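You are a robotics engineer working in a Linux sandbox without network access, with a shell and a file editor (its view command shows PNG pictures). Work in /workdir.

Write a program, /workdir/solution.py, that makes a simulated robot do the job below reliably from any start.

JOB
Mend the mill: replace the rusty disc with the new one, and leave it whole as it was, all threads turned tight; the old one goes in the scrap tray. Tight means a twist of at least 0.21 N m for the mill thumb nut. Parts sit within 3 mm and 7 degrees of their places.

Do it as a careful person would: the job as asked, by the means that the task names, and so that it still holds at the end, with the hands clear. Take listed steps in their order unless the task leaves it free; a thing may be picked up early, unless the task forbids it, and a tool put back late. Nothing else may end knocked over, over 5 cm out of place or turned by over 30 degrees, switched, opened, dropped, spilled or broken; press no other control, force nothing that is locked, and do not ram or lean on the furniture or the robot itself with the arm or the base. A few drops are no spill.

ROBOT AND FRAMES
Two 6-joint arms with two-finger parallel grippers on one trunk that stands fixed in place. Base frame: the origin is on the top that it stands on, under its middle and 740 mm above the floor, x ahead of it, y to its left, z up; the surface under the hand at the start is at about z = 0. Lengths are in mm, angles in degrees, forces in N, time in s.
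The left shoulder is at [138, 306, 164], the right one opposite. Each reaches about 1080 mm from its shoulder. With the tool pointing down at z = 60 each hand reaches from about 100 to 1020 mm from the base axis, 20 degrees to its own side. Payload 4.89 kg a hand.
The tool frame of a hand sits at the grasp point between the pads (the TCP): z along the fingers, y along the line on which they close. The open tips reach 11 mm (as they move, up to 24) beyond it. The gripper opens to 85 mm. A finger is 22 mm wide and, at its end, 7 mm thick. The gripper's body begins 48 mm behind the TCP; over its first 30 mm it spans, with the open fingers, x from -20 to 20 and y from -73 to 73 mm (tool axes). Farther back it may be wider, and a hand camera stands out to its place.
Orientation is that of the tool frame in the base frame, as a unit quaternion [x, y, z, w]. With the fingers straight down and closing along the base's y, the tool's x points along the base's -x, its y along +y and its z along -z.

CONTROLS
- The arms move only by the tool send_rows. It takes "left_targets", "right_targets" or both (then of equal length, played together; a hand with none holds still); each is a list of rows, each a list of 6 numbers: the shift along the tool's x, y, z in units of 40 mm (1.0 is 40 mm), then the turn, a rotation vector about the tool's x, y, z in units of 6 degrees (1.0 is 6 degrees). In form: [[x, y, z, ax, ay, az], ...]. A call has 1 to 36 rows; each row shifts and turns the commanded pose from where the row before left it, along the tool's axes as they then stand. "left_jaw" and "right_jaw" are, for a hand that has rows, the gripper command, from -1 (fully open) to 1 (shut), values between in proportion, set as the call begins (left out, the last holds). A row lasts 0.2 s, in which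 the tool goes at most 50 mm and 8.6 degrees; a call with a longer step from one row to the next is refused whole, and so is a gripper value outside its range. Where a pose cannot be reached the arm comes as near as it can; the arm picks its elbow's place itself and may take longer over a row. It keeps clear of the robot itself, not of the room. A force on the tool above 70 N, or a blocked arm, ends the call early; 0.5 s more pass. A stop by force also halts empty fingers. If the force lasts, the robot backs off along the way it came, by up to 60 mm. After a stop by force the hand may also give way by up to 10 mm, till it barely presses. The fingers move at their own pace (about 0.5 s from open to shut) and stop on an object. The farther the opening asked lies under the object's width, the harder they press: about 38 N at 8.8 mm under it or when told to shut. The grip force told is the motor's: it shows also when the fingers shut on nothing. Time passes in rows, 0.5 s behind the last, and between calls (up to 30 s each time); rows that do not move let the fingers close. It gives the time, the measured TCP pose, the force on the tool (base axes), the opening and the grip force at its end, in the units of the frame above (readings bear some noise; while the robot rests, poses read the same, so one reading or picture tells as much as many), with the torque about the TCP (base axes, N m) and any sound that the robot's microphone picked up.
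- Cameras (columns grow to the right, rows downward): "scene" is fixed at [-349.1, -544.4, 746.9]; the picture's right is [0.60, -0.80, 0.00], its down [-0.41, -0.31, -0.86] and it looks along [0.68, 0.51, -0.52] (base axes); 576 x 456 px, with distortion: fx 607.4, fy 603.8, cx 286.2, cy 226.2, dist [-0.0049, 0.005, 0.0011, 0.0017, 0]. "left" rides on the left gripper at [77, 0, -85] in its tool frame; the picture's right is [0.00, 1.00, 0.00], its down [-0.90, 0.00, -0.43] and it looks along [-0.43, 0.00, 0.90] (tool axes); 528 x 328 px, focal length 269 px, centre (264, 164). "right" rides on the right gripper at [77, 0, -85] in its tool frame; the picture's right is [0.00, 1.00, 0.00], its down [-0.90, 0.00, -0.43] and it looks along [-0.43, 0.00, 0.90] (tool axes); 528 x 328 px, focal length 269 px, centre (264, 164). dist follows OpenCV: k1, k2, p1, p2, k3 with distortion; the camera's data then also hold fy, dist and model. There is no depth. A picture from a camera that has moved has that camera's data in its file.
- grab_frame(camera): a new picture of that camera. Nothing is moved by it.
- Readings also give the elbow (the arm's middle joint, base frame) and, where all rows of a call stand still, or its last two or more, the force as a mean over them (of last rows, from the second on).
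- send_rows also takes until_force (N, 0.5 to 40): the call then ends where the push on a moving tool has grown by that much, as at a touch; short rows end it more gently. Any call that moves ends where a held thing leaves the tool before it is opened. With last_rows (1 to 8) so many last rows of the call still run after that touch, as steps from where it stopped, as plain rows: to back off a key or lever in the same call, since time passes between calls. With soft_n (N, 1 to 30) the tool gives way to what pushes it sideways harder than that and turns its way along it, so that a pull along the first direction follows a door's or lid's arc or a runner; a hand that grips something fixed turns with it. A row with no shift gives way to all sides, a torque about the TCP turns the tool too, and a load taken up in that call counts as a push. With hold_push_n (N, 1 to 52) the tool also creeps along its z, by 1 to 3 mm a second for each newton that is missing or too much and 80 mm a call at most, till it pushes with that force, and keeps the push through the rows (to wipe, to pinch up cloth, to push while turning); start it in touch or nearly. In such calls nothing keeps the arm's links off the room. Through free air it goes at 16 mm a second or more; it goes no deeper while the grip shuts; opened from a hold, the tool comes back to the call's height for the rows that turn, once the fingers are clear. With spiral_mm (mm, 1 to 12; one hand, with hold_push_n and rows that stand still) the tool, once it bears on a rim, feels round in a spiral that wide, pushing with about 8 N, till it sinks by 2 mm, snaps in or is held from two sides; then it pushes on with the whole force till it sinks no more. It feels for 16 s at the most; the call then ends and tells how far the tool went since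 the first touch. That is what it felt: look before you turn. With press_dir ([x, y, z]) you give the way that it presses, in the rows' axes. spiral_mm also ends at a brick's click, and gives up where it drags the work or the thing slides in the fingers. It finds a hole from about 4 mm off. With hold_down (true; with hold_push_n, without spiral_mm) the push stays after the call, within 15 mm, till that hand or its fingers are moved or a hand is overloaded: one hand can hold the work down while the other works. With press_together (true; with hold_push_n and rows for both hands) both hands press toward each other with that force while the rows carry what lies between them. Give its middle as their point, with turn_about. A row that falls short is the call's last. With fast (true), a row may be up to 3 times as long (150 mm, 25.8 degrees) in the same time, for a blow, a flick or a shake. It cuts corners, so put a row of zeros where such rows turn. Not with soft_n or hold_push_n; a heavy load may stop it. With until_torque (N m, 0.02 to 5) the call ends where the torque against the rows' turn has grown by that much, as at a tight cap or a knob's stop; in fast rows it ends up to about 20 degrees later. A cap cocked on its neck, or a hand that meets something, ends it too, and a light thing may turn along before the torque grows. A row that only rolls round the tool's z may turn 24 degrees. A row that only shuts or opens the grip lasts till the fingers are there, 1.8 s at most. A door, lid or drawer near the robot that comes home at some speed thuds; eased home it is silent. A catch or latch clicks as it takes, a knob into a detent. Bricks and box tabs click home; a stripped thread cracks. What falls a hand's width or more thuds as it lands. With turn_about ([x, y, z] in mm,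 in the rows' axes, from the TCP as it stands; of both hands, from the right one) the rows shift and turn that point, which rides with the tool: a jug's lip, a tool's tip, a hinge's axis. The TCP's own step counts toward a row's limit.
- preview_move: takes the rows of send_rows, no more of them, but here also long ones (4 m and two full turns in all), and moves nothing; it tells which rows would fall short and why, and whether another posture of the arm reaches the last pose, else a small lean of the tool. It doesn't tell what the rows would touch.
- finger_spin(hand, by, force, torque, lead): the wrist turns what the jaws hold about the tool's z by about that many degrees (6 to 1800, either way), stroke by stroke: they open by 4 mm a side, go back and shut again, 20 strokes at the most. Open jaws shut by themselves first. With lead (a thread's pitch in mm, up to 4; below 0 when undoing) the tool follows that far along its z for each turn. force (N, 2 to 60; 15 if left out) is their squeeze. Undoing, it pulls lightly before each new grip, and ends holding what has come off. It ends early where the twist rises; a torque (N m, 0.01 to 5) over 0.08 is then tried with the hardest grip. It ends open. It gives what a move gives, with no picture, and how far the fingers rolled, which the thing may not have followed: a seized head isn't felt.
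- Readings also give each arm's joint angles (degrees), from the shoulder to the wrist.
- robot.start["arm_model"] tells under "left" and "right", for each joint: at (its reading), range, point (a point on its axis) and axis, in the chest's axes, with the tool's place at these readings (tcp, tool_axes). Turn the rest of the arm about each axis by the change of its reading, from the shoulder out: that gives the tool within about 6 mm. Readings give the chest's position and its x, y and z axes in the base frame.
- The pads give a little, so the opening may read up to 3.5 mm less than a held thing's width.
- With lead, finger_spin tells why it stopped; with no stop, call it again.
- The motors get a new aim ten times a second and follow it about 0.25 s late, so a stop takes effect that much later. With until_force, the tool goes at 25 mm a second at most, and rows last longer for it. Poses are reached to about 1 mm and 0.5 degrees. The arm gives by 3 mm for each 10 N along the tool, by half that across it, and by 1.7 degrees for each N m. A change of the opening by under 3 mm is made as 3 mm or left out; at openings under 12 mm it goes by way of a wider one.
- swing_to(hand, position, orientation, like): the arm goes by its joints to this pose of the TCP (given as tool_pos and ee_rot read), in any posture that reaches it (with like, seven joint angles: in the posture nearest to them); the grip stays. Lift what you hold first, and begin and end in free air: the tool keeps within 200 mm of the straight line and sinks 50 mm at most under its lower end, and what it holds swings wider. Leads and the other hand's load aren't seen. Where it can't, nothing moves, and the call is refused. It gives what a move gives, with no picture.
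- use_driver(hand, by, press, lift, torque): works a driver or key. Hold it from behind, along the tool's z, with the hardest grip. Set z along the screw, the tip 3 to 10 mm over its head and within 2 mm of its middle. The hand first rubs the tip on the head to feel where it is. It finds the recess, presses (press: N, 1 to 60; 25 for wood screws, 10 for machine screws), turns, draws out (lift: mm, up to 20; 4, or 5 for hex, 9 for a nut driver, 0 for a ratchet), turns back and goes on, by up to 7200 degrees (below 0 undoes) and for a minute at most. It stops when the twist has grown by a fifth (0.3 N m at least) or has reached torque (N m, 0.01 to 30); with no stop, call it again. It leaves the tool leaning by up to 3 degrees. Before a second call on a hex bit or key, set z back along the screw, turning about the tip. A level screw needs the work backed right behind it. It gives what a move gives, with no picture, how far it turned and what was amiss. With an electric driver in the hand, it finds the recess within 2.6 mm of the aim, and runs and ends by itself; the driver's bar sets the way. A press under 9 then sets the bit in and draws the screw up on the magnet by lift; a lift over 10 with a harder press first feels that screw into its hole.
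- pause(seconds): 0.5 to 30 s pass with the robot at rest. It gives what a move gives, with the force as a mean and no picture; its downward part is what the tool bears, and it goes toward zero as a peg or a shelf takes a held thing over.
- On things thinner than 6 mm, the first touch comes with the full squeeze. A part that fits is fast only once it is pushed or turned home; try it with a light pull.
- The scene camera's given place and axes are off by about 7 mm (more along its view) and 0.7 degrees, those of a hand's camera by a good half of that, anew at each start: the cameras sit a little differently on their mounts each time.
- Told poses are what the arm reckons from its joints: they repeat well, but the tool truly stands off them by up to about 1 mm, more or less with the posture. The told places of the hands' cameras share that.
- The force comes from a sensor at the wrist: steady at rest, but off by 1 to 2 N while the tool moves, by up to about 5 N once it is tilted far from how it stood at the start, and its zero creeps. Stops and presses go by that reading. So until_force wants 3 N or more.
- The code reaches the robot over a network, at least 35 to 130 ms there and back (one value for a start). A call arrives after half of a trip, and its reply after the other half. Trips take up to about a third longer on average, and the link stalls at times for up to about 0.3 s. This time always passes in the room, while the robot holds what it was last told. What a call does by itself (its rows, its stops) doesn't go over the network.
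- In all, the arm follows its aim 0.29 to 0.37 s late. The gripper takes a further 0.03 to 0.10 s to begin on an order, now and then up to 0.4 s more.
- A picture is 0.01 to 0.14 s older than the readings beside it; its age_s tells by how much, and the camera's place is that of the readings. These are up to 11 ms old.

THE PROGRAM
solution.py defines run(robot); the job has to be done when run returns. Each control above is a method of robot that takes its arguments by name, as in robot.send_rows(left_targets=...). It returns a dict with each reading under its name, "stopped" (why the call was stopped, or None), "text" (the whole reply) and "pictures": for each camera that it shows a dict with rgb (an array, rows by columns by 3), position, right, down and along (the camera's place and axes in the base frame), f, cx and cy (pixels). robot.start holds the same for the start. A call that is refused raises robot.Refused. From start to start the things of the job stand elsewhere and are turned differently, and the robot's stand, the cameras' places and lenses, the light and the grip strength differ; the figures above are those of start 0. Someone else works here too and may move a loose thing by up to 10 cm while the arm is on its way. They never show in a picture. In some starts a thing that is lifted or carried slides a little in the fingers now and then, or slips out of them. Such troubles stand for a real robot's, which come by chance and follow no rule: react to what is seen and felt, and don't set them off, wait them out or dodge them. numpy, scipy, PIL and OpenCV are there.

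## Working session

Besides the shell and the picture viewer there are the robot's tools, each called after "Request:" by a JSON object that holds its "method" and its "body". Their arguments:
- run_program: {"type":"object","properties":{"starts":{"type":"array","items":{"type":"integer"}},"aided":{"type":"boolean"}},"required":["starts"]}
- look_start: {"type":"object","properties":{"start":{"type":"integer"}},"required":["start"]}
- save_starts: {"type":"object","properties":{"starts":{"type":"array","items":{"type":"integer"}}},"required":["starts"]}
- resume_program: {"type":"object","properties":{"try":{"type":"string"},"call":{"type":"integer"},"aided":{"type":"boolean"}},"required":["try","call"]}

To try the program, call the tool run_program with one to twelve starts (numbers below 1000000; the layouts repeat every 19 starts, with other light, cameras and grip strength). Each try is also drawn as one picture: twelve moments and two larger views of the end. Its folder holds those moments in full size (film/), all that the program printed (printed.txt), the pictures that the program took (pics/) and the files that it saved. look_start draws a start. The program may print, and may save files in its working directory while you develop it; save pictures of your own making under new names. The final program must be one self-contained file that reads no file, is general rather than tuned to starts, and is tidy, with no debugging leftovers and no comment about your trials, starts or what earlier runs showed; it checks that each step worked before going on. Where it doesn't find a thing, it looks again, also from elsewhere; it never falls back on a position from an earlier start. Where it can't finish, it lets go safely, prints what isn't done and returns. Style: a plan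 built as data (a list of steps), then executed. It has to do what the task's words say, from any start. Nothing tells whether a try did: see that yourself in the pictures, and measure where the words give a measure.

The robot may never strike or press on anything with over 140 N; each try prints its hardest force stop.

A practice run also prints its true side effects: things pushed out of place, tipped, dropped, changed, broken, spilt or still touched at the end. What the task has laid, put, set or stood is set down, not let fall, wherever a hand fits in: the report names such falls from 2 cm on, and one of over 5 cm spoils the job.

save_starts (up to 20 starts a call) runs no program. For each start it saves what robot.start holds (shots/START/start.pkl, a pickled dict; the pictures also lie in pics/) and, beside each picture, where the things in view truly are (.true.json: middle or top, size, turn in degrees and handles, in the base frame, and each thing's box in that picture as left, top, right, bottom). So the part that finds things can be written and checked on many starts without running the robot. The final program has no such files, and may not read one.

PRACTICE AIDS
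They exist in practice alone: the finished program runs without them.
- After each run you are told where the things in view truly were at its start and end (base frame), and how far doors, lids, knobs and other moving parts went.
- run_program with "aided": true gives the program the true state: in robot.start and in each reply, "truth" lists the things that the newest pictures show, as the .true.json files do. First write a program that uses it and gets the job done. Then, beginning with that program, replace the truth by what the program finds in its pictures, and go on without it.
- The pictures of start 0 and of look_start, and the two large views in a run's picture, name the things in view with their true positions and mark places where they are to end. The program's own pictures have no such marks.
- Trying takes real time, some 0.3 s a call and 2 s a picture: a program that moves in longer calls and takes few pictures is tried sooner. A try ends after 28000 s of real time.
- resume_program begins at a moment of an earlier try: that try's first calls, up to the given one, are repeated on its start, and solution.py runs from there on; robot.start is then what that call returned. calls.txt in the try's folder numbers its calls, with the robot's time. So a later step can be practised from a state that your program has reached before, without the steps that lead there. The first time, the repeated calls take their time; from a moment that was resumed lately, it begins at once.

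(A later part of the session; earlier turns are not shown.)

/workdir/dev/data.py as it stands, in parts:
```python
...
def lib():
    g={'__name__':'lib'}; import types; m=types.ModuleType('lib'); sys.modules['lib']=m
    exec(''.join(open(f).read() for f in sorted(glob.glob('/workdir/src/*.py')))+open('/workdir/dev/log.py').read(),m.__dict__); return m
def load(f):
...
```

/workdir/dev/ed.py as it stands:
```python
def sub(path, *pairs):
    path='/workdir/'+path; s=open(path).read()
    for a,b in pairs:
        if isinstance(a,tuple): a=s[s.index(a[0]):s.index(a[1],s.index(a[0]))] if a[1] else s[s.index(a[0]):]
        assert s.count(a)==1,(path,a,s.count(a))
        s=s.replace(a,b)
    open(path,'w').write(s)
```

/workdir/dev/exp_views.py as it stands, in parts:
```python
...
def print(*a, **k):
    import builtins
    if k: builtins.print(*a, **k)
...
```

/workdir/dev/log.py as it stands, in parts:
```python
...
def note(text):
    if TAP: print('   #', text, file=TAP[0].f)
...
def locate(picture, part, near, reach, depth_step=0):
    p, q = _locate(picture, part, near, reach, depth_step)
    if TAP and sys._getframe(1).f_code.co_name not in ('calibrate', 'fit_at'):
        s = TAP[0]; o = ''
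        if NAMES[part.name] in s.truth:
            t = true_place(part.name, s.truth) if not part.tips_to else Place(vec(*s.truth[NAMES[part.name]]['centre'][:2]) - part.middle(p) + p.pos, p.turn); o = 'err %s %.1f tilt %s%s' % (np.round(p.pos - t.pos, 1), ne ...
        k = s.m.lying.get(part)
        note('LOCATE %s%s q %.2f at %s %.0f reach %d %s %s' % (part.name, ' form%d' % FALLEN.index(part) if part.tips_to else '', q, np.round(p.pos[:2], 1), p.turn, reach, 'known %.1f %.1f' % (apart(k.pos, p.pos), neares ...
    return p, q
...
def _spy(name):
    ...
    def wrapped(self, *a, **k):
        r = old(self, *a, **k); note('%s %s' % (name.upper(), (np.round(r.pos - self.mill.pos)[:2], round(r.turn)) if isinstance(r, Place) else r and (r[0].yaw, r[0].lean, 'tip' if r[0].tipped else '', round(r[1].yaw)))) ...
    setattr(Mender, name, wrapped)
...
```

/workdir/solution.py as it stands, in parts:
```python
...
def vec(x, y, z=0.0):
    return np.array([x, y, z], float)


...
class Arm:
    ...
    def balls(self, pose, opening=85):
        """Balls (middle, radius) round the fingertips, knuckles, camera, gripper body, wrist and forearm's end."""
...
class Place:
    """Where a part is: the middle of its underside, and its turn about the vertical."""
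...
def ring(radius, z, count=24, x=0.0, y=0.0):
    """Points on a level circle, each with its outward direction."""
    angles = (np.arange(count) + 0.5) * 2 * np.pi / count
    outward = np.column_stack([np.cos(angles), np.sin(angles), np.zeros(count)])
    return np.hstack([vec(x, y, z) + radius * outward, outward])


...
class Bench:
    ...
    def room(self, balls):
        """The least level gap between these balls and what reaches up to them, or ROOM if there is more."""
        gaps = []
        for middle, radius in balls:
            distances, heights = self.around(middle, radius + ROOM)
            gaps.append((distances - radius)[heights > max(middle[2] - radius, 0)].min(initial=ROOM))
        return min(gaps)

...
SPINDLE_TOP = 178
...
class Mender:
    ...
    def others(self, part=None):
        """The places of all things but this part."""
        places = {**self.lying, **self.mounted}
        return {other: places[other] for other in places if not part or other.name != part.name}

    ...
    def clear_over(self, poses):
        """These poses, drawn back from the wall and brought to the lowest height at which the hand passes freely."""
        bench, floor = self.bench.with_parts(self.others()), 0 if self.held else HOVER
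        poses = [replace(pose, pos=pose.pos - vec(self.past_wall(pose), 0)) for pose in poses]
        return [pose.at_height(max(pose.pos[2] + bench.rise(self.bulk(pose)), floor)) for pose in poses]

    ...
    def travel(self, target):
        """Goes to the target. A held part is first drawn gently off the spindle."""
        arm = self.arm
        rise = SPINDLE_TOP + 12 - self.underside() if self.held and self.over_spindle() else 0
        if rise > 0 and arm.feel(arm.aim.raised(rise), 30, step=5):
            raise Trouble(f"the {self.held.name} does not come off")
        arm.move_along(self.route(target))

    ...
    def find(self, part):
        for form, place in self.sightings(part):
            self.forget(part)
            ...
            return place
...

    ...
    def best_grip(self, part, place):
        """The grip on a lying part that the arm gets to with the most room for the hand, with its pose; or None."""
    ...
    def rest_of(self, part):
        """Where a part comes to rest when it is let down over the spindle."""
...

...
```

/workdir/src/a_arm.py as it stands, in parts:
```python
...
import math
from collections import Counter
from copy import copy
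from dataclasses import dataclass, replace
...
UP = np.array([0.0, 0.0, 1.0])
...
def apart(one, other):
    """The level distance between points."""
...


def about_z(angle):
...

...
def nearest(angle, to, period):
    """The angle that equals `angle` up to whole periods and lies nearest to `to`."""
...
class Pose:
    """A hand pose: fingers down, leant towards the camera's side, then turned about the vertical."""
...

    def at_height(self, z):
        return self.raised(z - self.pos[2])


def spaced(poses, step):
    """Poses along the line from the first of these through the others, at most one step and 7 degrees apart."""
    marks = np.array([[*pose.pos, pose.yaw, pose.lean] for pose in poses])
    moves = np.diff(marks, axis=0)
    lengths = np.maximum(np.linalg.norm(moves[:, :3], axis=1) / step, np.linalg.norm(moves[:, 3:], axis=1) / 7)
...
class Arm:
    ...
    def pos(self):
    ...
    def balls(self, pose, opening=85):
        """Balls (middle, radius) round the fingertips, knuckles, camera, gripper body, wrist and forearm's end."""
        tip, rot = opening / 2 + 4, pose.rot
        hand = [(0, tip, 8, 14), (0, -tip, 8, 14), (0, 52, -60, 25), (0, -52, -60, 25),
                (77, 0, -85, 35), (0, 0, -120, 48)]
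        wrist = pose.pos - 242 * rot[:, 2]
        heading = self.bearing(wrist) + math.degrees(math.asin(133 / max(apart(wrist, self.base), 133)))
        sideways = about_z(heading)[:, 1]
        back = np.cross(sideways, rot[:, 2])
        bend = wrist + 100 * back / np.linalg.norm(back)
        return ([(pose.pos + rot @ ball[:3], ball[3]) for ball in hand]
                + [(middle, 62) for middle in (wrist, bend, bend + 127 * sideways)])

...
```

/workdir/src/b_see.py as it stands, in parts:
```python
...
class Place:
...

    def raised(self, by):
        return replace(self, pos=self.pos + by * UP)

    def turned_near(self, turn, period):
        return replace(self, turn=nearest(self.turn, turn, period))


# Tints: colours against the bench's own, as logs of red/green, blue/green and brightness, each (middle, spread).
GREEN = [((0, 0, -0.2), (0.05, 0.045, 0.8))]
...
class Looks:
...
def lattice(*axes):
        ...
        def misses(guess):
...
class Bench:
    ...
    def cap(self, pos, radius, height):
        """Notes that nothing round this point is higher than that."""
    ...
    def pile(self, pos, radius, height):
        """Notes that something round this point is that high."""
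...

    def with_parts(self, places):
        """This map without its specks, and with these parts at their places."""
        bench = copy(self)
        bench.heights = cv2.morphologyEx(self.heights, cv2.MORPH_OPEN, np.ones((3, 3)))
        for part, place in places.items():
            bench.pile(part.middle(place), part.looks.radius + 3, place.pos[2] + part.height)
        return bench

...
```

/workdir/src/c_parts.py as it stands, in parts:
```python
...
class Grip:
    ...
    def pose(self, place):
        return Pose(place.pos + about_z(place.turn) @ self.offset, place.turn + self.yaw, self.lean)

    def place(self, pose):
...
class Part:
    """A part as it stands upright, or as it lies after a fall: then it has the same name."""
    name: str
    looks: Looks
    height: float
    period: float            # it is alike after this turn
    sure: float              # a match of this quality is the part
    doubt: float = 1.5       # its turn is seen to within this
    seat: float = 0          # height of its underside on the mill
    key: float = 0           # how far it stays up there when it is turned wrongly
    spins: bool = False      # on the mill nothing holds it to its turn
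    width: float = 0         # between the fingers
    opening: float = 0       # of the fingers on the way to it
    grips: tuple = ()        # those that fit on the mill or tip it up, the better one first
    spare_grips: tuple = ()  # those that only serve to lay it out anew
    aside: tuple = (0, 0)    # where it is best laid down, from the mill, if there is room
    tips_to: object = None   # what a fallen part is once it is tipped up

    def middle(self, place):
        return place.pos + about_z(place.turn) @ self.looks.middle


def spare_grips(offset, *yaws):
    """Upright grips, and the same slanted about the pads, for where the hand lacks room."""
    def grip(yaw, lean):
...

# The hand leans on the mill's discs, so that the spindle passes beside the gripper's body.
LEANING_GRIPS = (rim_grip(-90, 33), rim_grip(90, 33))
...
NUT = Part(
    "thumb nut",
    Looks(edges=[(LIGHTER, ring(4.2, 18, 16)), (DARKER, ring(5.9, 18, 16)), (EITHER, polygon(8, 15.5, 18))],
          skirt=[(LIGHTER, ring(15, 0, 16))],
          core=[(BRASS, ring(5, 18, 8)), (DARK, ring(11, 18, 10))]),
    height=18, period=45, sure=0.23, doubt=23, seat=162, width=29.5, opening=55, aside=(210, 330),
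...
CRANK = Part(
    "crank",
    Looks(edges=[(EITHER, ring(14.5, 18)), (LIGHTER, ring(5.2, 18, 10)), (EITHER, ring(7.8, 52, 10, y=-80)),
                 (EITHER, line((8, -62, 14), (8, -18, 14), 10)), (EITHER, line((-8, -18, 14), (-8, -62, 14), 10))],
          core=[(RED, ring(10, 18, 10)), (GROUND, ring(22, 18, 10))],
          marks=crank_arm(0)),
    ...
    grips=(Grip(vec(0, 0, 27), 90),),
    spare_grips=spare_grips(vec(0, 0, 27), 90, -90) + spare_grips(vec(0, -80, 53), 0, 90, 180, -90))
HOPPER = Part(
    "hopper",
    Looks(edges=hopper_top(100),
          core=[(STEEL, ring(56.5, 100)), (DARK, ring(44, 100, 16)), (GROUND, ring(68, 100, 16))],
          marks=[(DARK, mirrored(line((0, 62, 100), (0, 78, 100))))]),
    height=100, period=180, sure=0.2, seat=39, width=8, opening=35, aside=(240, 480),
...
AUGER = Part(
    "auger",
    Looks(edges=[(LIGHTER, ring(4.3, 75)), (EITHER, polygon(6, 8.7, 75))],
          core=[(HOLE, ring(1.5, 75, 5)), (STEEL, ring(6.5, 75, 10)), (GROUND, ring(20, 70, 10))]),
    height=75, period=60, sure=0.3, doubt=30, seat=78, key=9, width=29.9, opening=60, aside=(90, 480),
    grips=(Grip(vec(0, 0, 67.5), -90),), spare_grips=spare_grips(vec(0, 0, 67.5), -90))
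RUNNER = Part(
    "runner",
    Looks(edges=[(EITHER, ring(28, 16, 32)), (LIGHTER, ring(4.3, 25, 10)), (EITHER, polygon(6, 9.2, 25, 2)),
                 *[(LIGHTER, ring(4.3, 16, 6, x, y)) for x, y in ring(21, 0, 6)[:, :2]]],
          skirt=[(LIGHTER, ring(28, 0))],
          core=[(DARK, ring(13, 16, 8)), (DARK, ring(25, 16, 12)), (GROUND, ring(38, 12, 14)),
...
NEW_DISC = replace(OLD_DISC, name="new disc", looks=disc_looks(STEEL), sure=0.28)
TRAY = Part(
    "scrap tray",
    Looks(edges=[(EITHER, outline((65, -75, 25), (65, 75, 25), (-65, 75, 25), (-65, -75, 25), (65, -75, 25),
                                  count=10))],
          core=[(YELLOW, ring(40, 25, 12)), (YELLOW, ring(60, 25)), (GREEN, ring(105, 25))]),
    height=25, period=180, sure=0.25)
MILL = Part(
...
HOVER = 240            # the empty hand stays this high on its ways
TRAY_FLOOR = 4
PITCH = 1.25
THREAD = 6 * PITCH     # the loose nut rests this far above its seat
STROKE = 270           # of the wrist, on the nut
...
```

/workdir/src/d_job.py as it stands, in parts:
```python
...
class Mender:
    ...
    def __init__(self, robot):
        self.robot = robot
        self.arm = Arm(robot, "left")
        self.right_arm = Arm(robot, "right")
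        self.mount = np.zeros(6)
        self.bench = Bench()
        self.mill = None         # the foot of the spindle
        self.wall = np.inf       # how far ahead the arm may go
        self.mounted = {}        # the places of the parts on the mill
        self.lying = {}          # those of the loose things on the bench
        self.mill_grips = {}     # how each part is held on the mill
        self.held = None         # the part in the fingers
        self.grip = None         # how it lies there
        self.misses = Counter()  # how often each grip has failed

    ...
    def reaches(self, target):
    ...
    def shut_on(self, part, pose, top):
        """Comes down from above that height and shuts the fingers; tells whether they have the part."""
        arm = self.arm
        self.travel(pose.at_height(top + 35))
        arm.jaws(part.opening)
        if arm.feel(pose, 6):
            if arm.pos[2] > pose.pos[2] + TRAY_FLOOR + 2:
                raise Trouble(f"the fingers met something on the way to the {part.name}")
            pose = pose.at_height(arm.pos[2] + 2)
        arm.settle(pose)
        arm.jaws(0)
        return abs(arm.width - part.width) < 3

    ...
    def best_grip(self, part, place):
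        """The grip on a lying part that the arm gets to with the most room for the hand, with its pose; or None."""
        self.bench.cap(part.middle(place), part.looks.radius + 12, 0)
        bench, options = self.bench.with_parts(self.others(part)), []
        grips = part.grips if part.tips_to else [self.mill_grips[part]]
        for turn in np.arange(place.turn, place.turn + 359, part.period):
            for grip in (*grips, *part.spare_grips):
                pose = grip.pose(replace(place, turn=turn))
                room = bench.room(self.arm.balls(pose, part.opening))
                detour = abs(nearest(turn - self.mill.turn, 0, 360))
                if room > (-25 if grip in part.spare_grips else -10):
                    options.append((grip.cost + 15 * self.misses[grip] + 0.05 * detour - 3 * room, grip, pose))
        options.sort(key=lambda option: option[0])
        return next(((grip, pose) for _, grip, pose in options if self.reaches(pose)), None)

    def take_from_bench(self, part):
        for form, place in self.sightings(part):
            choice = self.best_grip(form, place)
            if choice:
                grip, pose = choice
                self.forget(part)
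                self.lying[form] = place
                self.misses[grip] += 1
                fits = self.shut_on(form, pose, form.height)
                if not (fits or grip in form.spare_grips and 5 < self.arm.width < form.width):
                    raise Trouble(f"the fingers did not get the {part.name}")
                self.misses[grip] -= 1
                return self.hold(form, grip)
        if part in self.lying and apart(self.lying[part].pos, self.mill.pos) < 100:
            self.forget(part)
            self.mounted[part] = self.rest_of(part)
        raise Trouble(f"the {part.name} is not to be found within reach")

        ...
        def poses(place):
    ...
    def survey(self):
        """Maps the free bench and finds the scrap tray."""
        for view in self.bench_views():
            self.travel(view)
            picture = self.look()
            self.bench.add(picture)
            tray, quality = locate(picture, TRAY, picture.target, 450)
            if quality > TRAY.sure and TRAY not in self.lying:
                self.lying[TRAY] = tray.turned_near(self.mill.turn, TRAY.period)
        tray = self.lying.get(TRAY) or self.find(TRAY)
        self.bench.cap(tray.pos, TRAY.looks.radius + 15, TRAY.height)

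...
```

```bash
cd /workdir && cat > /tmp/e.py <<'EOF'
import sys; sys.path.insert(0,'/workdir/dev')
from ed import sub
sub('src/a_arm.py',
 ('from collections import Counter\n',''),
 ('hand = [(0, tip, 8, 14), (0, -tip, 8, 14),','hand = [(0, tip, 2, 14), (0, -tip, 2, 14),'),
 ('''    def at_height(self, z):
        return self.raised(z - self.pos[2])
''','''    def at_height(self, z):
        return self.raised(z - self.pos[2])

    def resembles(self, other):
        """Whether the fingers stand much the same in both poses."""
        turns = nearest(self.yaw - other.yaw, 0, 180), self.lean - other.lean
        return apart(self.pos, other.pos) < 12 and math.hypot(*turns) < 15
'''))
sub('src/b_see.py',
 ('''    def raised(self, by):
        return replace(self, pos=self.pos + by * UP)

    def turned_near''','''    def raised(self, by):
        return replace(self, pos=self.pos + by * UP)

    def carry(self, points):
        """Where these points of the part are."""
        return self.pos + points @ about_z(self.turn).T

    def turned_near'''),
 ('''    def with_parts(self, places):''','''    def stand(self, points):
        """Notes a block that reaches as far and as high as these points."""
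        corners = np.int32(np.rint((points - self.cells[0, 0])[:, 1::-1] / self.CELL))
        block = cv2.fillConvexPoly(np.zeros_like(self.heights), cv2.convexHull(corners), points[:, 2].max())
        self.heights = np.maximum(self.heights, block)

    def with_parts(self, places):'''),
 ('''            bench.pile(part.middle(place), part.looks.radius + 3, place.pos[2] + part.height)
''','''            for block in part.blocks or [part.looks.edges[:, :3] * (1, 1, 0) + part.height * UP]:
                bench.stand(place.carry(block))
'''))
sub('src/c_parts.py',
 ('''        return Pose(place.pos + about_z(place.turn) @ self.offset, place.turn + self.yaw, self.lean)''',
  '''        return Pose(place.carry(self.offset), place.turn + self.yaw, self.lean)'''),
 ('''    tips_to: object = None   # what a fallen part is once it is tipped up

    def middle(self, place):
        return place.pos + about_z(place.turn) @ self.looks.middle
''','''    tips_to: object = None   # what a fallen part is once it is tipped up
    blocks: tuple = ()       # the corners of its pieces, if it does not fill its outline
'''),
 ('''    height=25, period=180, sure=0.25)''','''    height=25, period=180, sure=0.25,
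    blocks=(lattice((-65, 65), (-75, 75), [TRAY_FLOOR]),
            *(lattice([x], (-75, 75), [25]) for x in (-65, 65)), *(lattice((-65, 65), [y], [25]) for y in (-75, 75))))'''),
 ('TRAY_FLOOR = 4\n',''),
 ('''# The hand leans on the mill's discs''','''TRAY_FLOOR = 4

# The hand leans on the mill's discs'''))
sub('src/d_job.py',
 ('''        self.misses = Counter()  # how often each grip has failed''','''        self.misses = []         # the poses in which the fingers failed to get a part'''),
 ('self.bench.cap(part.middle(place), part.looks.radius + 12, 0)','self.bench.cap(place.carry(part.looks.middle), part.looks.radius + 12, 0)'),
 ('''                if room > (-25 if grip in part.spare_grips else -10):
                    options.append((grip.cost + 15 * self.misses[grip] + 0.05 * detour - 3 * room, grip, pose))''',
  '''                misses = sum(map(pose.resembles, self.misses))
                if room > (-25 if grip in part.spare_grips else -10):
                    options.append((grip.cost + 25 * misses + 0.05 * detour - 3 * room, grip, pose))'''),
 ('self.misses[grip] += 1','self.misses.append(pose)'),
 ('self.misses[grip] -= 1','self.misses.pop()'),
 ('self.bench.cap(tray.pos, TRAY.looks.radius + 15, TRAY.height)','self.bench.cap(tray.pos, TRAY.looks.radius + 15, 0)'))
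EOF
python3 /tmp/e.py && grep -n "middle(" src/*.py dev/log.py | cut -c1-150; sed -i 's/- part.middle(p) + p.pos/- p.carry(part.looks.middle) + p.pos/' dev/log.py; cat dev/show.py; cat dev/maps.py
```

```text
dev/log.py:64:            t = true_place(part.name, s.truth) if not part.tips_to else Place(vec(*s.truth[NAMES[part.name]]['centre'][:2]) - part.middl
from data import *
L=lib()
def overlay(d,P,part,place,text=''):
    im=cv2.resize(d['pic']['rgb'][:,:,::-1],None,fx=2,fy=2,interpolation=cv2.INTER_CUBIC)
    if part is not None:
        for u in P.project(place.pos+part.looks.edges[:,:3]@L.about_z(place.turn).T): cv2.circle(im,(int(u[0]*2+1),int(u[1]*2+1)),1,(255,0,255),-1)
    cv2.putText(im,d['file'][-24:]+' '+text,(5,20),0,.6,(0,255,255),2); return im
def sheet(ims,cols,name='/workdir/v/a.png',scale=1):
    while len(ims)%cols: ims.append(ims[0]*0)
    cv2.imwrite(name,cv2.resize(np.vstack([np.hstack(ims[i:i+cols]) for i in range(0,len(ims),cols)]),None,fx=scale,fy=scale,interpolation=cv2.INTER_AREA))
if __name__=='__main__':
    sheet([overlay(load('/workdir/runs/'+f+'.pkl'),None,None,None) for f in sys.argv[2:]],int(sys.argv[1]),scale=.5)
from show import *
ims=[]
for r in sys.argv[1:]:
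    fs=sorted(glob.glob('/workdir/runs/%s/p*.pkl'%r)); D=[load(f) for f in fs[:10]]
    mount=D[-1]['mount']; mill=D[-1]['mill'][0]; B=L.Bench()
    for d in D[:9]: B.add(L.Picture(d['pic'],mount))
    h=B.heights; im=np.dstack([np.where(h==0,200,60)]*3).astype(np.uint8)
    ix=lambda p:(int((p[1]+700)/5),int((p[0]+100)/5))
    cv2.circle(im,ix(mill),3,(0,0,255),-1); cv2.circle(im,ix((60,420)),15,(255,0,0),1); cv2.circle(im,ix((60,-420)),15,(255,0,0),1)
    for k in (400,450): cv2.line(im,ix(mill+(k,-700,0)),ix(mill+(k,900,0)),(0,160,0),1)
    cv2.line(im,ix(mill+(-500,540,0)),ix(mill+(500,540,0)),(0,160,0),1)
    im=np.ascontiguousarray(im[::-1,::-1]); cv2.putText(im,r,(3,12),0,.4,(0,255,255),1); ims.append(im)
sheet(ims,4)
```

```bash
cd /workdir && cat > dev/moved.py <<'EOF'
import sys,glob,re
for f in sorted(sum((glob.glob('/workdir/runs/%s*/log.txt'%a) for a in sys.argv[1:]),[])):
    step=''; tr=''
    for l in open(f):
        if '# STEP' in l: step=l[10:].strip(); tr=''
        if 'TROUBLE' in l: tr=l[13:].strip()
        m=re.search(r'LOCATE ([a-z ]+?) q ([\d.]+) .*known ([\d.]+) (\S+) err \[(.*?)\]',l)
        if m and float(m.group(3))>6 and float(m.group(2))>.3 and 'slip' not in tr: print(f.split('/')[-2],step[:30].ljust(30),m.group(1).ljust(10),m.group(3),m.group(4),'|',tr[:60])
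EOF
python3 dev/moved.py 018 019 020 025 026 | head -50
```

```text
020_start19 lay the new disc ready         new disc   51.8 -2.2 | the fingers met something on the way to the new disc
020_start19 lay the new disc ready         new disc   51.7 -2.4 | the fingers met something on the way to the new disc
020_start22 look over the bench            scrap tray 6.2 0.4 | 
020_start22 take off the crank             crank      274.1 -132.9 | the crank is not on the mill
020_start22 take off the crank             crank      272.2 -131.1 | the crank is not on the mill
020_start22 take off the crank             crank      274.7 -130.4 | the crank is not on the mill
020_start22 take off the crank             crank      272.5 -131.1 | the crank is not on the mill
020_start22 take off the crank             crank      271.8 -130.9 | the crank is not on the mill
020_start22 take off the crank             crank      273.9 -132.4 | the crank is not on the mill
020_start22 take off the crank             crank      272.2 -130.9 | the crank is not on the mill
020_start22 take off the crank             crank      274.5 -129.8 | the crank is not on the mill
020_start22 take off the crank             crank      271.9 -130.9 | the crank is not on the mill
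020_start22 take off the crank             crank      272.2 -131.2 | the crank is not on the mill
020_start26 put on the thumb nut           thumb nut  83.0 -19.7 | the fingers did not get the thumb nut
020_start26 put on the thumb nut           thumb nut  82.1 6.7 | the fingers did not get the thumb nut
020_start33 put on the runner              runner     64.0 1.8 | the fingers did not get the runner
020_start34 look over the bench            scrap tray 6.1 0.1 | 
025_start63 put on the runner              runner     61.1 2.6 | the fingers did not get the runner
025_start63 put on the runner              runner     61.0 1.7 | the fingers did not get the runner
025_start64 put on the crank               crank      86.0 -1.4 | the fingers did not get the crank
025_start64 put on the crank               crank      87.4 -1.5 | the fingers did not get the crank
025_start66 look over the bench            scrap tray 6.4 0.2 | 
025_start67 look over the bench            scrap tray 7.2 0.2 | 
025_start67 put on the crank               crank      54.0 29.1 | the fingers did not get the crank
025_start67 put on the crank               crank      54.9 28.8 | the fingers did not get the crank
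025_start68 look over the bench            scrap tray 6.2 0.0 | 
025_start69 put on the runner              runner     50.8 1.6 | the fingers did not get the runner
025_start69 put on the runner              runner     51.0 1.6 | the fingers did not get the runner
025_start70 put on the runner              runner     59.3 -1.4 | the fingers met something on the way to the runner
025_start70 put on the runner              runner     58.7 -1.4 | the fingers met something on the way to the runner
025_start71 put on the crank               crank      77.8 22.2 | the fingers did not get the crank
026_start60 look over the bench            scrap tray 7.5 0.5 | 
026_start61 look over the bench            scrap tray 6.4 0.0 | 
026_start61 take off the crank             crank      39.4 17.5 | forced drop
026_start61 take off the crank             crank      40.2 17.5 | forced drop
026_start61 take off the runner            runner     172.3 -11.0 | forced drop
026_start61 take off the runner            runner     171.6 -10.0 | forced drop
026_start61 put on the thumb nut           thumb nut  60.1 -2.7 | the fingers did not get the thumb nut
026_start61 put on the thumb nut           thumb nut  59.5 -2.1 | the fingers did not get the thumb nut
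026_start65 look over the bench            scrap tray 6.6 -0.2 | 
026_start66 look over the bench            scrap tray 6.9 -0.1 | 
026_start66 put on the runner              runner     159.9 3.9 | forced drop
026_start66 put on the runner              runner     158.7 4.2 | forced drop
026_start68 look over the bench            scrap tray 6.2 0.0 | 
026_start68 take off the thumb nut         thumb nut  55.0 9.3 | forced drop
026_start68 take off the thumb nut         thumb nut  54.9 20.3 | forced drop
026_start70 put on the new disc            new disc   12.2 3.6 | forced drop
```

```bash
cd /workdir && cat > /tmp/e.py <<'EOF'
import sys; sys.path.insert(0,'/workdir/dev')
from ed import sub
sub('src/c_parts.py',
 ('''    spare_grips=spare_grips(vec(0, 0, 27), 90, -90) + spare_grips(vec(0, -80, 53), 0, 90, 180, -90))''',
  '''    spare_grips=spare_grips(vec(0, 0, 27), 90, -90) + spare_grips(vec(0, -80, 53), 0, 90, 180, -90),
    blocks=(lattice((-14, 14), (-93, 14), [18]), ring(14, 52, y=-80)[:, :3]))'''),
 ('''spare_grips=spare_grips(vec(0, 0, 67.5), -90))''','''spare_grips=spare_grips(vec(0, 0, 67.5), -90), blocks=(ring(15, 75)[:, :3],))'''),
 ('the corners of its pieces, if it does not fill its outline','the top corners of its pieces, where its edges do not tell its bulk'))
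EOF
python3 /tmp/e.py; cat src/*.py dev/log.py > solution.py; cat > dev/exp_moved.py <<'EOF'


# ---- experiment: are there grips after a part was moved by 50..100 mm?
def xmoved(m):
    rng = np.random.default_rng(1); keep = dict(m.lying)
    for part in (NEW_DISC, RUNNER, AUGER, HOPPER, CRANK, NUT):
        if part not in m.lying: m.find(part)
        home = m.lying.pop(part); heights = m.bench.heights.copy(); out = []
        m.bench.cap(home.carry(part.looks.middle), part.looks.radius + 25, 0); base = m.bench.heights.copy()
        for k in range(40):
            place = Place(home.pos + about_z(rng.uniform(0, 360)) @ vec(rng.uniform(50, 100), 0), home.turn + rng.uniform(-30, 30))
            m.bench.heights = base.copy(); bench = m.bench.with_parts(m.others(part))
            pts = place.carry(np.vstack(part.blocks or [part.looks.edges[:, :3]]))
            if bench.room([(vec(*p[:2]), 0) for p in pts[::2]]) < 6: continue
            m.travel(m.clear_over([Pose(home.pos, 90)])[0]) if k == 0 else 0
            c = m.best_grip(part, place)
            out.append('NONE%s' % np.round(place.pos[:2]) if not c else '%s%d' % ('s' if c[0].cost else 'm', m.bench.with_parts(m.others(part)).room(m.arm.balls(c[1], part.opening))))
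        m.bench.heights = heights; m.lying[part] = home
        note('XMOVED %s %s' % (part.name, ' '.join(out)))
        m.lying.pop(part); m.bench.cap(home.carry(part.looks.middle), part.looks.radius + 25, 0); m.mounted[part] = m.rest_of(part)
PLAN = PLAN[:11] + [('x', xmoved)]
EOF
cat src/*.py dev/log.py dev/exp_moved.py > solution.py
```

```text
(no output)
```

Request:
{"method": "run_program", "body": {"starts": [72,75,78,82], "aided": true}}

```text
start 72: the program ran to its end; ended at 413 s after 392 calls; force stops 0; side effects: none; picture: runs/029_start72/film.png
truly, at the start (base frame, mm): new disc middle [230.0, -221.0, 8.0], turned -101.0 degrees; mill runner middle [220.0, -60.0, 74.0], turned -90.0 degrees; feed auger middle [220.0, -60.0, 115.0], turned -90.0 degrees; corn hopper middle [220.0, -60.0, 89.0], turned -90.0 degrees; mill crank middle [220.0, -100.0, 170.0], turned -90.0 degrees; mill thumb nut middle [220.0, -60.0, 171.0], turned -90.0 degrees; corn mill leaflet middle [406.0, -337.0, 133.0], turned -88.0 degrees
truly, at the end (base frame, mm): new disc middle [230.0, -221.0, 8.0], turned -101.0 degrees; mill runner middle [429.0, 150.0, 13.0], turned -90.0 degrees; corn hopper middle [461.0, 421.0, 50.0], turned -89.0 degrees; mill thumb nut middle [431.0, 270.0, 9.0], turned 180.0 degrees
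The mill is mended.

start 75: the program ran to its end; ended at 457 s after 451 calls; force stops 0; side effects: none; picture: runs/029_start75/film.png
truly, at the start (base frame, mm): new disc middle [338.0, -88.0, 8.0], turned -15.0 degrees; mill runner middle [420.0, 90.0, 74.0], turned -90.0 degrees; feed auger middle [420.0, 90.0, 115.0], turned -90.0 degrees; corn hopper middle [420.0, 90.0, 89.0], turned -90.0 degrees; mill crank middle [420.0, 50.0, 170.0], turned -90.0 degrees; mill thumb nut middle [420.0, 90.0, 171.0], turned -90.0 degrees; scrap top [480.0, 390.0, 4.0], turned -90.0 degrees; scrap tray middle [480.0, 390.0, 13.0], turned -90.0 degrees
truly, at the end (base frame, mm): new disc middle [338.0, -88.0, 8.0], turned -15.0 degrees; mill runner middle [630.0, 299.0, 13.0], turned -92.0 degrees; corn hopper middle [659.0, 573.0, 50.0], turned -89.0 degrees
Could not take off the runner: the part slipped out of the fingers.
The mill is mended.

start 78: the program ran to its end; ended at 463 s after 467 calls; force stops 0; side effects: none; picture: runs/029_start78/film.png
truly, at the start (base frame, mm): new disc middle [271.0, -240.0, 8.0], turned -38.0 degrees; feed auger middle [270.0, -110.0, 115.0], turned -90.0 degrees; corn hopper middle [270.0, -110.0, 89.0], turned -90.0 degrees; mill crank middle [270.0, -150.0, 170.0], turned -90.0 degrees; mill thumb nut middle [270.0, -110.0, 171.0], turned -90.0 degrees; scrap top [330.0, 190.0, 4.0], turned -90.0 degrees; corn mill leaflet middle [484.0, -380.0, 133.0], turned -91.0 degrees; scrap tray middle [330.0, 190.0, 13.0], turned -90.0 degrees
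truly, at the end (base frame, mm): new disc middle [271.0, -240.0, 8.0], turned -38.0 degrees
Could not take off the hopper: something lies under the hopper.
The mill is mended.

start 82: the program ran to its end; ended at 437 s after 422 calls; force stops 0; side effects: none; picture: runs/029_start82/film.png
truly, at the start (base frame, mm): new disc middle [243.0, -198.0, 8.0], turned 133.0 degrees; mill runner middle [370.0, -110.0, 74.0], turned -90.0 degrees; feed auger middle [370.0, -110.0, 115.0], turned -90.0 degrees; corn hopper middle [370.0, -110.0, 89.0], turned -90.0 degrees; mill crank middle [370.0, -150.0, 170.0], turned -90.0 degrees; mill thumb nut middle [370.0, -110.0, 171.0], turned -90.0 degrees; scrap top [430.0, 190.0, 4.0], turned -90.0 degrees; corn mill leaflet middle [656.0, -369.0, 133.0], turned -83.0 degrees; scrap tray middle [430.0, 190.0, 13.0], turned -90.0 degrees
truly, at the end (base frame, mm): new disc middle [243.0, -198.0, 8.0], turned 133.0 degrees; mill runner middle [581.0, 99.0, 13.0], turned -90.0 degrees; feed auger middle [460.0, 339.0, 38.0], turned -90.0 degrees; corn hopper middle [610.0, 371.0, 50.0], turned -90.0 degrees; mill crank middle [489.0, 0.0, 26.0], turned -91.0 degrees; mill thumb nut middle [580.0, 220.0, 9.0], turned 180.0 degrees; rusty disc middle [430.0, 190.0, 12.0], turned -45.0 degrees; scrap top [430.0, 190.0, 4.0], turned -90.0 degrees; scrap tray middle [430.0, 190.0, 13.0], turned -90.0 degrees
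The mill is mended.
```

```bash
cd /workdir/runs && for d in 029*; do echo $d; grep -h "CALIB\|FREE_SPOT\|XMOVED\|TROUBLE" $d/log.txt | cut -c5-330; done
```

```text
029_start72
 CALIBRATE mount [ 2.3 -1.3 -3.2 -0.1  0.2 -0. ] mill [219.8 -59.9] 0.4 misfit 0.17
 FREE_SPOT (array([210., 330.]), 270)
 FREE_SPOT (array([120., 150.]), 0)
 FREE_SPOT (array([240., 480.]), 0)
 FREE_SPOT (array([150., 390.]), 0)
 FREE_SPOT (array([210., 210.]), 0)
 XMOVED new disc s12 s-15 s12 s12 s-1 s-8 s12 s-15 s7 s-10 s-21 s-15 s-17 s1 s-19 s12
 XMOVED runner m11 m12 m12 m12 m12 m12 m12 m12 m12 m12 m12 m11 m12 m12 m12 m12 m12 m12 m12 m12 m10 m11 m12 m12 m12
 XMOVED auger m12 s12 m12 m12 m12 m7 m12 m12 m12 m12 m12 m12 m11 m12
 XMOVED hopper m12 m12 m12 m12 m12 m12 m12 m12 m12 m12 m12 m12 m12 m12 m12 m12 m12 m12 m12 m12 m12 m12 m12 m12 m12 m12 m12 m12
 XMOVED crank m12 m12 m12 m11 s12 m12 m12 m12 m12 s12 s12 s12 m12 m12 m9 m12 m11 s12 m12 m12 s4 m12 m12 s12 s12 m12 s12 m0 s12 m12 m12 m12 m2 m12 s12
 XMOVED thumb nut m12 m12 m12 m12 m12 m5 m12 m12 m12 m12 m12 m12 m-1 m12 m12 m12 m12 m8 m12 m12 m12 m12 m12 m6 m12 m12 m12 m9 m12 m12 m12 m12 m12 m12 m12
029_start75
 CALIBRATE mount [-3.   0.7 -2.3  0.2  0.1 -0.1] mill [420.1  90.3] 0.7 misfit 0.16
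 FREE_SPOT (array([210., 330.]), 271)
 FREE_SPOT (array([120., 150.]), 1)
 FREE_SPOT (array([240., 480.]), 1)
 FREE_SPOT (array([ 90., 480.]), 1)
 FREE_SPOT (array([210., 210.]), 1)
 TROUBLE the part slipped out of the fingers
 FREE_SPOT (array([210., 210.]), 1)
 XMOVED new disc m12 m12 m12 m8 m12 m12 m0 m12 m12 m12 m12 m12 s12 s12 m12 m12 m12 m9 m12 m12 m12 m12 m12 m12 m12 m12 s11 m12 m12 s11 m12 m12 m12 m12 s12 m12 m12
 XMOVED runner m12 m12 m12 m12 m12 m12 m12 m12 m12 m12 m12 m11 m12 m12 m12 m12 m12 m12 m12 m12 m12 m12 m12 m1 m12 m12
 XMOVED auger m12 m12 m11 m12 m12 m12 m10 m12 m12 m12 m12 m7 m12 m12 m12 m12 m12 m12 m12 m11 m12 m12 m12 m12 s12 m12 m12 m9 m12 m12 m12 m12 m12 s12 m12 m9 m12
 XMOVED hopper m12 m12 m12 m12 m12 m12 m12 m12 m12 m12 m12 m12 m12 m12 m12 m12 m12 m12 m12 m12 m12 m12 m12 m12 m12 m12 m12 m12 m12
 XMOVED crank m12 m12 m12 m8 s12 m12 m12 m12 m12 s12 m7 s12 m12 m12 m12 m10 m11 s12 m12 m12 s12 m12 m12 s12 s12 m12 s12 s12 s12 m12 m12 m12 m5 m12 s12
 XMOVED thumb nut m12 m12 m12 m12 m12 m6 m12 m12 m12 m12 m12 m12 m-1 m12 m12 m12 m12 m8 m12 m12 m12 m12 m12 m7 m12 m12 m12 m9 m12 m12 m12 m11 m12 m12 m12
029_start78
 CALIBRATE mount [0.5 1.5 0.2 0.1 0.4 0.3] mill [ 270.  -110.7] 0.4 misfit 0.16
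 FREE_SPOT (array([210., 330.]), 270)
 FREE_SPOT (array([120., 150.]), 0)
 FREE_SPOT (array([240., 480.]), 0)
 TROUBLE something lies under the hopper
 FREE_SPOT (array([ 90., 480.]), 0)
 FREE_SPOT (array([240., 480.]), 0)
 FREE_SPOT (array([ 90., 480.]), 0)
 FREE_SPOT (array([210., 210.]), 0)
 XMOVED new disc s12 s0 s-24 s12 s-6 s12 s-19 s-12 s-12 m9 m10 s12 s-7 s4 s5 s-17 s-4 s12 s12 s-1 s1 s12 s-5 s12
 XMOVED runner m11 m12 m12 m12 m12 m12 m12 m12 m12 m12 m12 m11 m12 m12 m12 m12 m12 m12 m12 m12 m12 m12 m12 m12 m12
 XMOVED auger s-18 m4 s12 m12 s12 m6 s5 m12 m12 s-2 m12 m7 s-20 m8 m12 m4 m11 m12 s12 s12 m-6 m12 m-3 s-12 m3 m0 s12 s12 m12 m12 s0 s12 s10 m12 s2 m6
 XMOVED hopper m12 m12 m12 m12 m12 m12 m12 m12 m12 m12 m12 m12 m12 m12 m12 m12 m12 m12 m12 m12 m12 m12 m12 m12 m12 m12
 XMOVED crank m12 m12 m12 m10 s12 m12 m12 m12 m12 s12 m6 s12 m12 m12 m11 m12 m12 s12 m12 m12 s7 m12 m12 s12 s12 m12 s12 m0 s12 m12 m12 m12 m4 m12 s12
 XMOVED thumb nut m12 m12 m12 m12 m12 m5 m12 m12 m12 m12 m12 m12 m-1 m12 m12 m12 m12 m8 m12 m12 m12 m12 m12 m6 m12 m12 m12 m9 m12 m12 m12 m12 m12 m12 m12
029_start82
 CALIBRATE mount [ 1.5 -2.6 -3.6 -0.1  0.2 -0. ] mill [ 370.1 -110.1] 0.2 misfit 0.11
 FREE_SPOT (array([210., 330.]), 270)
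 FREE_SPOT (array([120., 150.]), 0)
 FREE_SPOT (array([240., 480.]), 0)
 FREE_SPOT (array([ 90., 450.]), 0)
 FREE_SPOT (array([210., 210.]), 0)
 XMOVED new disc m12 m12 m12 m12 m12 m10 m12 m12 m12 m12 m12 m12 m12 m12 s12 m12 m12 m12 m12 m12 m7 m12 m12 m12 m10 m12 m12 m12
 XMOVED runner m12 m12 m12 m12 m12 m12 m12 m12 m12 m12 m12 m12 m12 m12 m12 m12 m12 m12 m12 m12 m11 m12 m12 m12 m12
 XMOVED auger s4 m12 s12 m8 m5 s12 m12 m12 m6 s12 m12 m12 s2 m12 m12 s12 m12 m10 m2 m12 m12 m8 s-22 m1 m12 s12 s12 m12 s12 m12 s12 m12 s12 m12
 XMOVED hopper m12 m12 m12 m12 m12 m12 m12 m12 m12 m12 m12 m12 m12 m12 m12 m12 m12 m12 m12 m12 m12 m12 m12 m12 m12 m12 m12
 XMOVED crank m12 m12 m12 m11 s12 m12 m12 m12 m12 s12 s12 s12 m12 m12 m9 m12 m11 s12 m12 m12 s5 m12 m12 s12 s12 m12 s12 s8 s12 m12 m12 m12 m2 m12 s12
 XMOVED thumb nut m12 m12 m12 m12 m12 m5 m12 m12 m12 m12 m12 m12 m-2 m12 m12 m12 m12 m7 m12 m12 m12 m12 m12 m6 m12 m12 m12 m9 m12 m12 m12 m12 m12 m12 m12
```

```bash
cd /workdir/runs && awk '/STEP take off the hopper/,/STEP take off the auger/' 029_start78/log.txt | grep -v "form[0-9]" | cut -c1-210; cd ../dev; python3 maps.py 029_start72 029_start78 029_start75 029_start82
```

```text
   # STEP take off the hopper
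147 t223 move_along<travel<shut_on [269.5, -41.2, 213.5] yaw 90.5 tilt 0.3 F [-0.3, 0.0, -0.2] T 0.01 w 55.2  
148 t224 jaws<shut_on<take_from_mill [269.6, -41.1, 213.5] yaw 90.5 tilt 0.3 F [-0.2, -0.1, 0.0] T 0.02 w 35.2  
149 t229 feel<shut_on<take_from_mill [269.7, -41.4, 138.7] yaw 90.5 tilt 0.3 F [0.5, 0.0, -0.6] T 0.01 w 35.2  
150 t230 move_along<move<settle [269.7, -41.4, 138.7] yaw 90.5 tilt 0.3 F [0.5, -0.2, -0.4] T 0.0 w 35.2  
151 t231 jaws<shut_on<take_from_mill [269.6, -41.4, 138.7] yaw 90.5 tilt 0.2 F [0.1, 0.1, -0.5] T -0.04 w 8.0  
   # FREE_SPOT (array([240., 480.]), 0)
154 t239 feel<travel<set_down [270.2, -40.3, 290.8] yaw 90.5 tilt 0.0 F [0.2, 0.3, -3.3] T -0.01 w 8.0  
155 t243 move_along<travel<set_down [510.4, 438.6, 141.1] yaw 90.5 tilt 0.1 F [0.2, 0.0, -2.8] T 0.0 w 8.0  
156 t246 feel<set_down<lay_aside [510.5, 439.0, 112.7] yaw 90.5 tilt 0.1 F [0.5, -0.2, -2.7] T 0.0 w 8.0 stopped in row 12 : FORCE; the commanded pose now lies on the row's line, as far along as the tool got 
158 PIC p012 ['has_slid', 'set_down'] HELD hopper off [  4.4   1.1 -15.9] turn 0.5 tilt 6
   # SLIDE hopper -2.8
   # TROUBLE something lies under the hopper
159 t249 jaws<fingers_empty<recover [510.5, 439.1, 112.8] yaw 90.5 tilt 0.1 F [0.2, 0.1, -2.4] T 0.0 w 8.0  
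   # FREE_SPOT (array([ 90., 480.]), 0)
162 t251 move_along<travel<set_down [360.0, 438.4, 140.4] yaw 90.5 tilt 0.1 F [-0.2, -0.2, -2.1] T 0.0 w 8.0  
163 t254 feel<set_down<recover [360.2, 439.0, 107.4] yaw 90.5 tilt 0.1 F [0.2, -0.1, -2.7] T -0.01 w 8.0 stopped in row 14 : FORCE; the commanded pose now lies on the row's line, as far along as the tool got 
164 t256 move_along<move<let_go [359.6, 438.6, 108.7] yaw 90.5 tilt 0.3 F [0.3, -0.4, -2.8] T -0.02 w 8.0  
165 t257 jaws<let_go<set_down [359.7, 438.6, 108.7] yaw 90.5 tilt 0.4 F [0.2, 0.3, -0.5] T -0.01 w 35.2  
166 t258 move_along<move<let_go [359.6, 438.2, 145.5] yaw 90.5 tilt 0.4 F [-0.9, -0.6, -1.1] T -0.02 w 35.2  
167 t259 jaws<withdraw<recover [359.7, 438.2, 145.4] yaw 90.5 tilt 0.4 F [-0.9, -0.8, -0.9] T -0.01 w 49.2  
168 t261 move_along<move<withdraw [359.9, 438.2, 240.5] yaw 90.5 tilt 0.2 F [0.2, 0.5, -0.9] T -0.02 w 49.2  
170 t262 move_along<travel<sight [360.4, 369.2, 239.9] yaw 90.6 tilt 0.4 F [0.1, 0.2, -0.6] T 0.0 w 49.2  
172 PIC p013 ['sight', 'take_from_bench'] 
   # LOCATE hopper q 0.48 at [361.3 371.5] -0 reach 150 known 2.0 -1.0 err [1.3 0.5 0. ] 0.5 tilt 0
   # BEST_GRIP (90, 0.0, '', 90)
174 t266 move_along<travel<shut_on [361.0, 439.0, 134.9] yaw 90.5 tilt 0.0 F [0.5, 0.0, 0.0] T 0.0 w 49.2  
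175 t267 jaws<shut_on<take_from_bench [360.9, 438.9, 134.9] yaw 90.5 tilt 0.0 F [0.5, 0.2, 0.5] T 0.01 w 35.2  
176 t269 feel<shut_on<take_from_bench [361.2, 439.0, 99.7] yaw 90.5 tilt 0.0 F [0.3, 0.1, -0.5] T 0.0 w 35.2  
177 t270 move_along<move<settle [361.2, 439.0, 99.9] yaw 90.5 tilt 0.0 F [0.0, 0.1, -0.2] T 0.01 w 35.2  
178 t271 move_along<move<settle [360.1, 439.4, 99.9] yaw 90.5 tilt 0.0 F [-0.1, 0.1, -0.3] T 0.0 w 35.2  
179 t273 jaws<shut_on<take_from_bench [360.0, 439.4, 99.9] yaw 90.4 tilt 0.2 F [-0.6, -0.6, -0.2] T -0.04 w 8.0  
   # FREE_SPOT (array([240., 480.]), 0)
182 t275 move_along<travel<set_down [509.5, 438.2, 139.6] yaw 90.5 tilt 0.3 F [-1.1, -0.8, -2.4] T -0.01 w 8.0  
183 t279 feel<set_down<lay_aside [509.3, 438.8, 99.6] yaw 90.1 tilt 0.2 F [-0.3, -0.1, -2.5] T 0.0 w 8.0 stopped in row 16 : FORCE; the commanded pose now lies on the row's line, as far along as the tool got 
184 t280 move_along<move<let_go [509.3, 438.8, 99.7] yaw 90.1 tilt 0.2 F [0.2, -0.3, -2.9] T 0.0 w 8.0  
185 t281 jaws<let_go<set_down [508.9, 438.1, 99.8] yaw 90.1 tilt 0.2 F [-0.1, 0.2, 0.0] T -0.01 w 35.2  
186 t282 move_along<move<let_go [509.1, 438.7, 145.3] yaw 90.1 tilt 0.2 F [0.3, 0.5, 0.1] T -0.01 w 35.2  
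188 t284 move_along<travel<sight [509.6, 368.4, 240.6] yaw 90.6 tilt 0.1 F [0.3, 0.5, 0.2] T 0.0 w 35.2  
190 PIC p014 ['sight', 'find'] 
   # LOCATE hopper q 0.51 at [509.9 369.8] -0 reach 150 known 0.7 -0.2 err [ 0.9 -0.2  0. ] -0.1 tilt 0
   # STEP take off the auger
```

View /workdir/v/a.png

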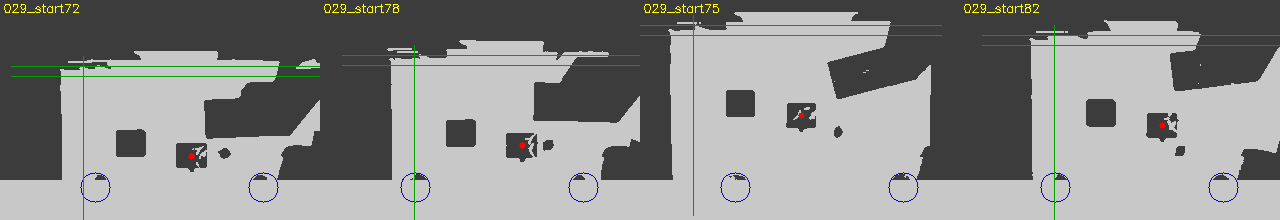

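```bash
cd /workdir && cat > /tmp/e.py <<'EOF'
import sys; sys.path.insert(0,'/workdir/dev')
from ed import sub
sub('src/d_job.py',
 ('''"""The grip on a lying part that the arm gets to with the most room for the hand, with its pose; or None."""''',
  '''"""The best grip on a lying part that the arm gets to, with its pose and the room for the hand; or None."""'''),
 ('- 3 * room, grip, pose))','- 3 * room, grip, pose, room))'),
 ('return next(((grip, pose) for _, grip, pose in options if self.reaches(pose)), None)','return next(((grip, pose, room) for _, grip, pose, room in options if self.reaches(pose)), None)'),
 ('grip, pose = choice','grip, pose, room = choice'),
 ('self.shut_on(form, pose, form.height)','self.shut_on(form, pose, form.height if room > 0 else SPINDLE_TOP)'),
 ('"""Comes down from above that height and shuts the fingers;','"""Feels down from above that height and shuts the fingers;'))
EOF
python3 /tmp/e.py; sed -i "s/round(r\[1\].yaw)))); return r/round(r[1].yaw), round(r[2])))); return r/" dev/log.py; cat src/*.py dev/log.py > solution.py
cat > dev/tr2.py <<'EOF'
import sys,glob,re
for f in sorted(glob.glob('/workdir/runs/%s*/log.txt'%sys.argv[1])):
    L=open(f).read().split('\n'); step=''; out=[]
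    for i,l in enumerate(L):
        if '# STEP' in l: step=l[10:]
        if 'BEST_GRIP' in l and not re.search(r'1[0-2]\)$',l): out.append('[%s: %s]'%(step,l.split('BEST_GRIP')[1]))
        if 'SLIDE' in l and abs(float(l.split()[-1]))>2.5: out.append('[%s]'%l[5:])
        if 'spiral' in l: out.append('[spiral %s]'%step)
        if 'TROUBLE' in l: out.append('!%s: %s (line %d)'%(step,l[13:],i+1))
    if out: print(f.split('/')[-2],' '.join(out)[:700])
EOF
```

```text
(no output)
```

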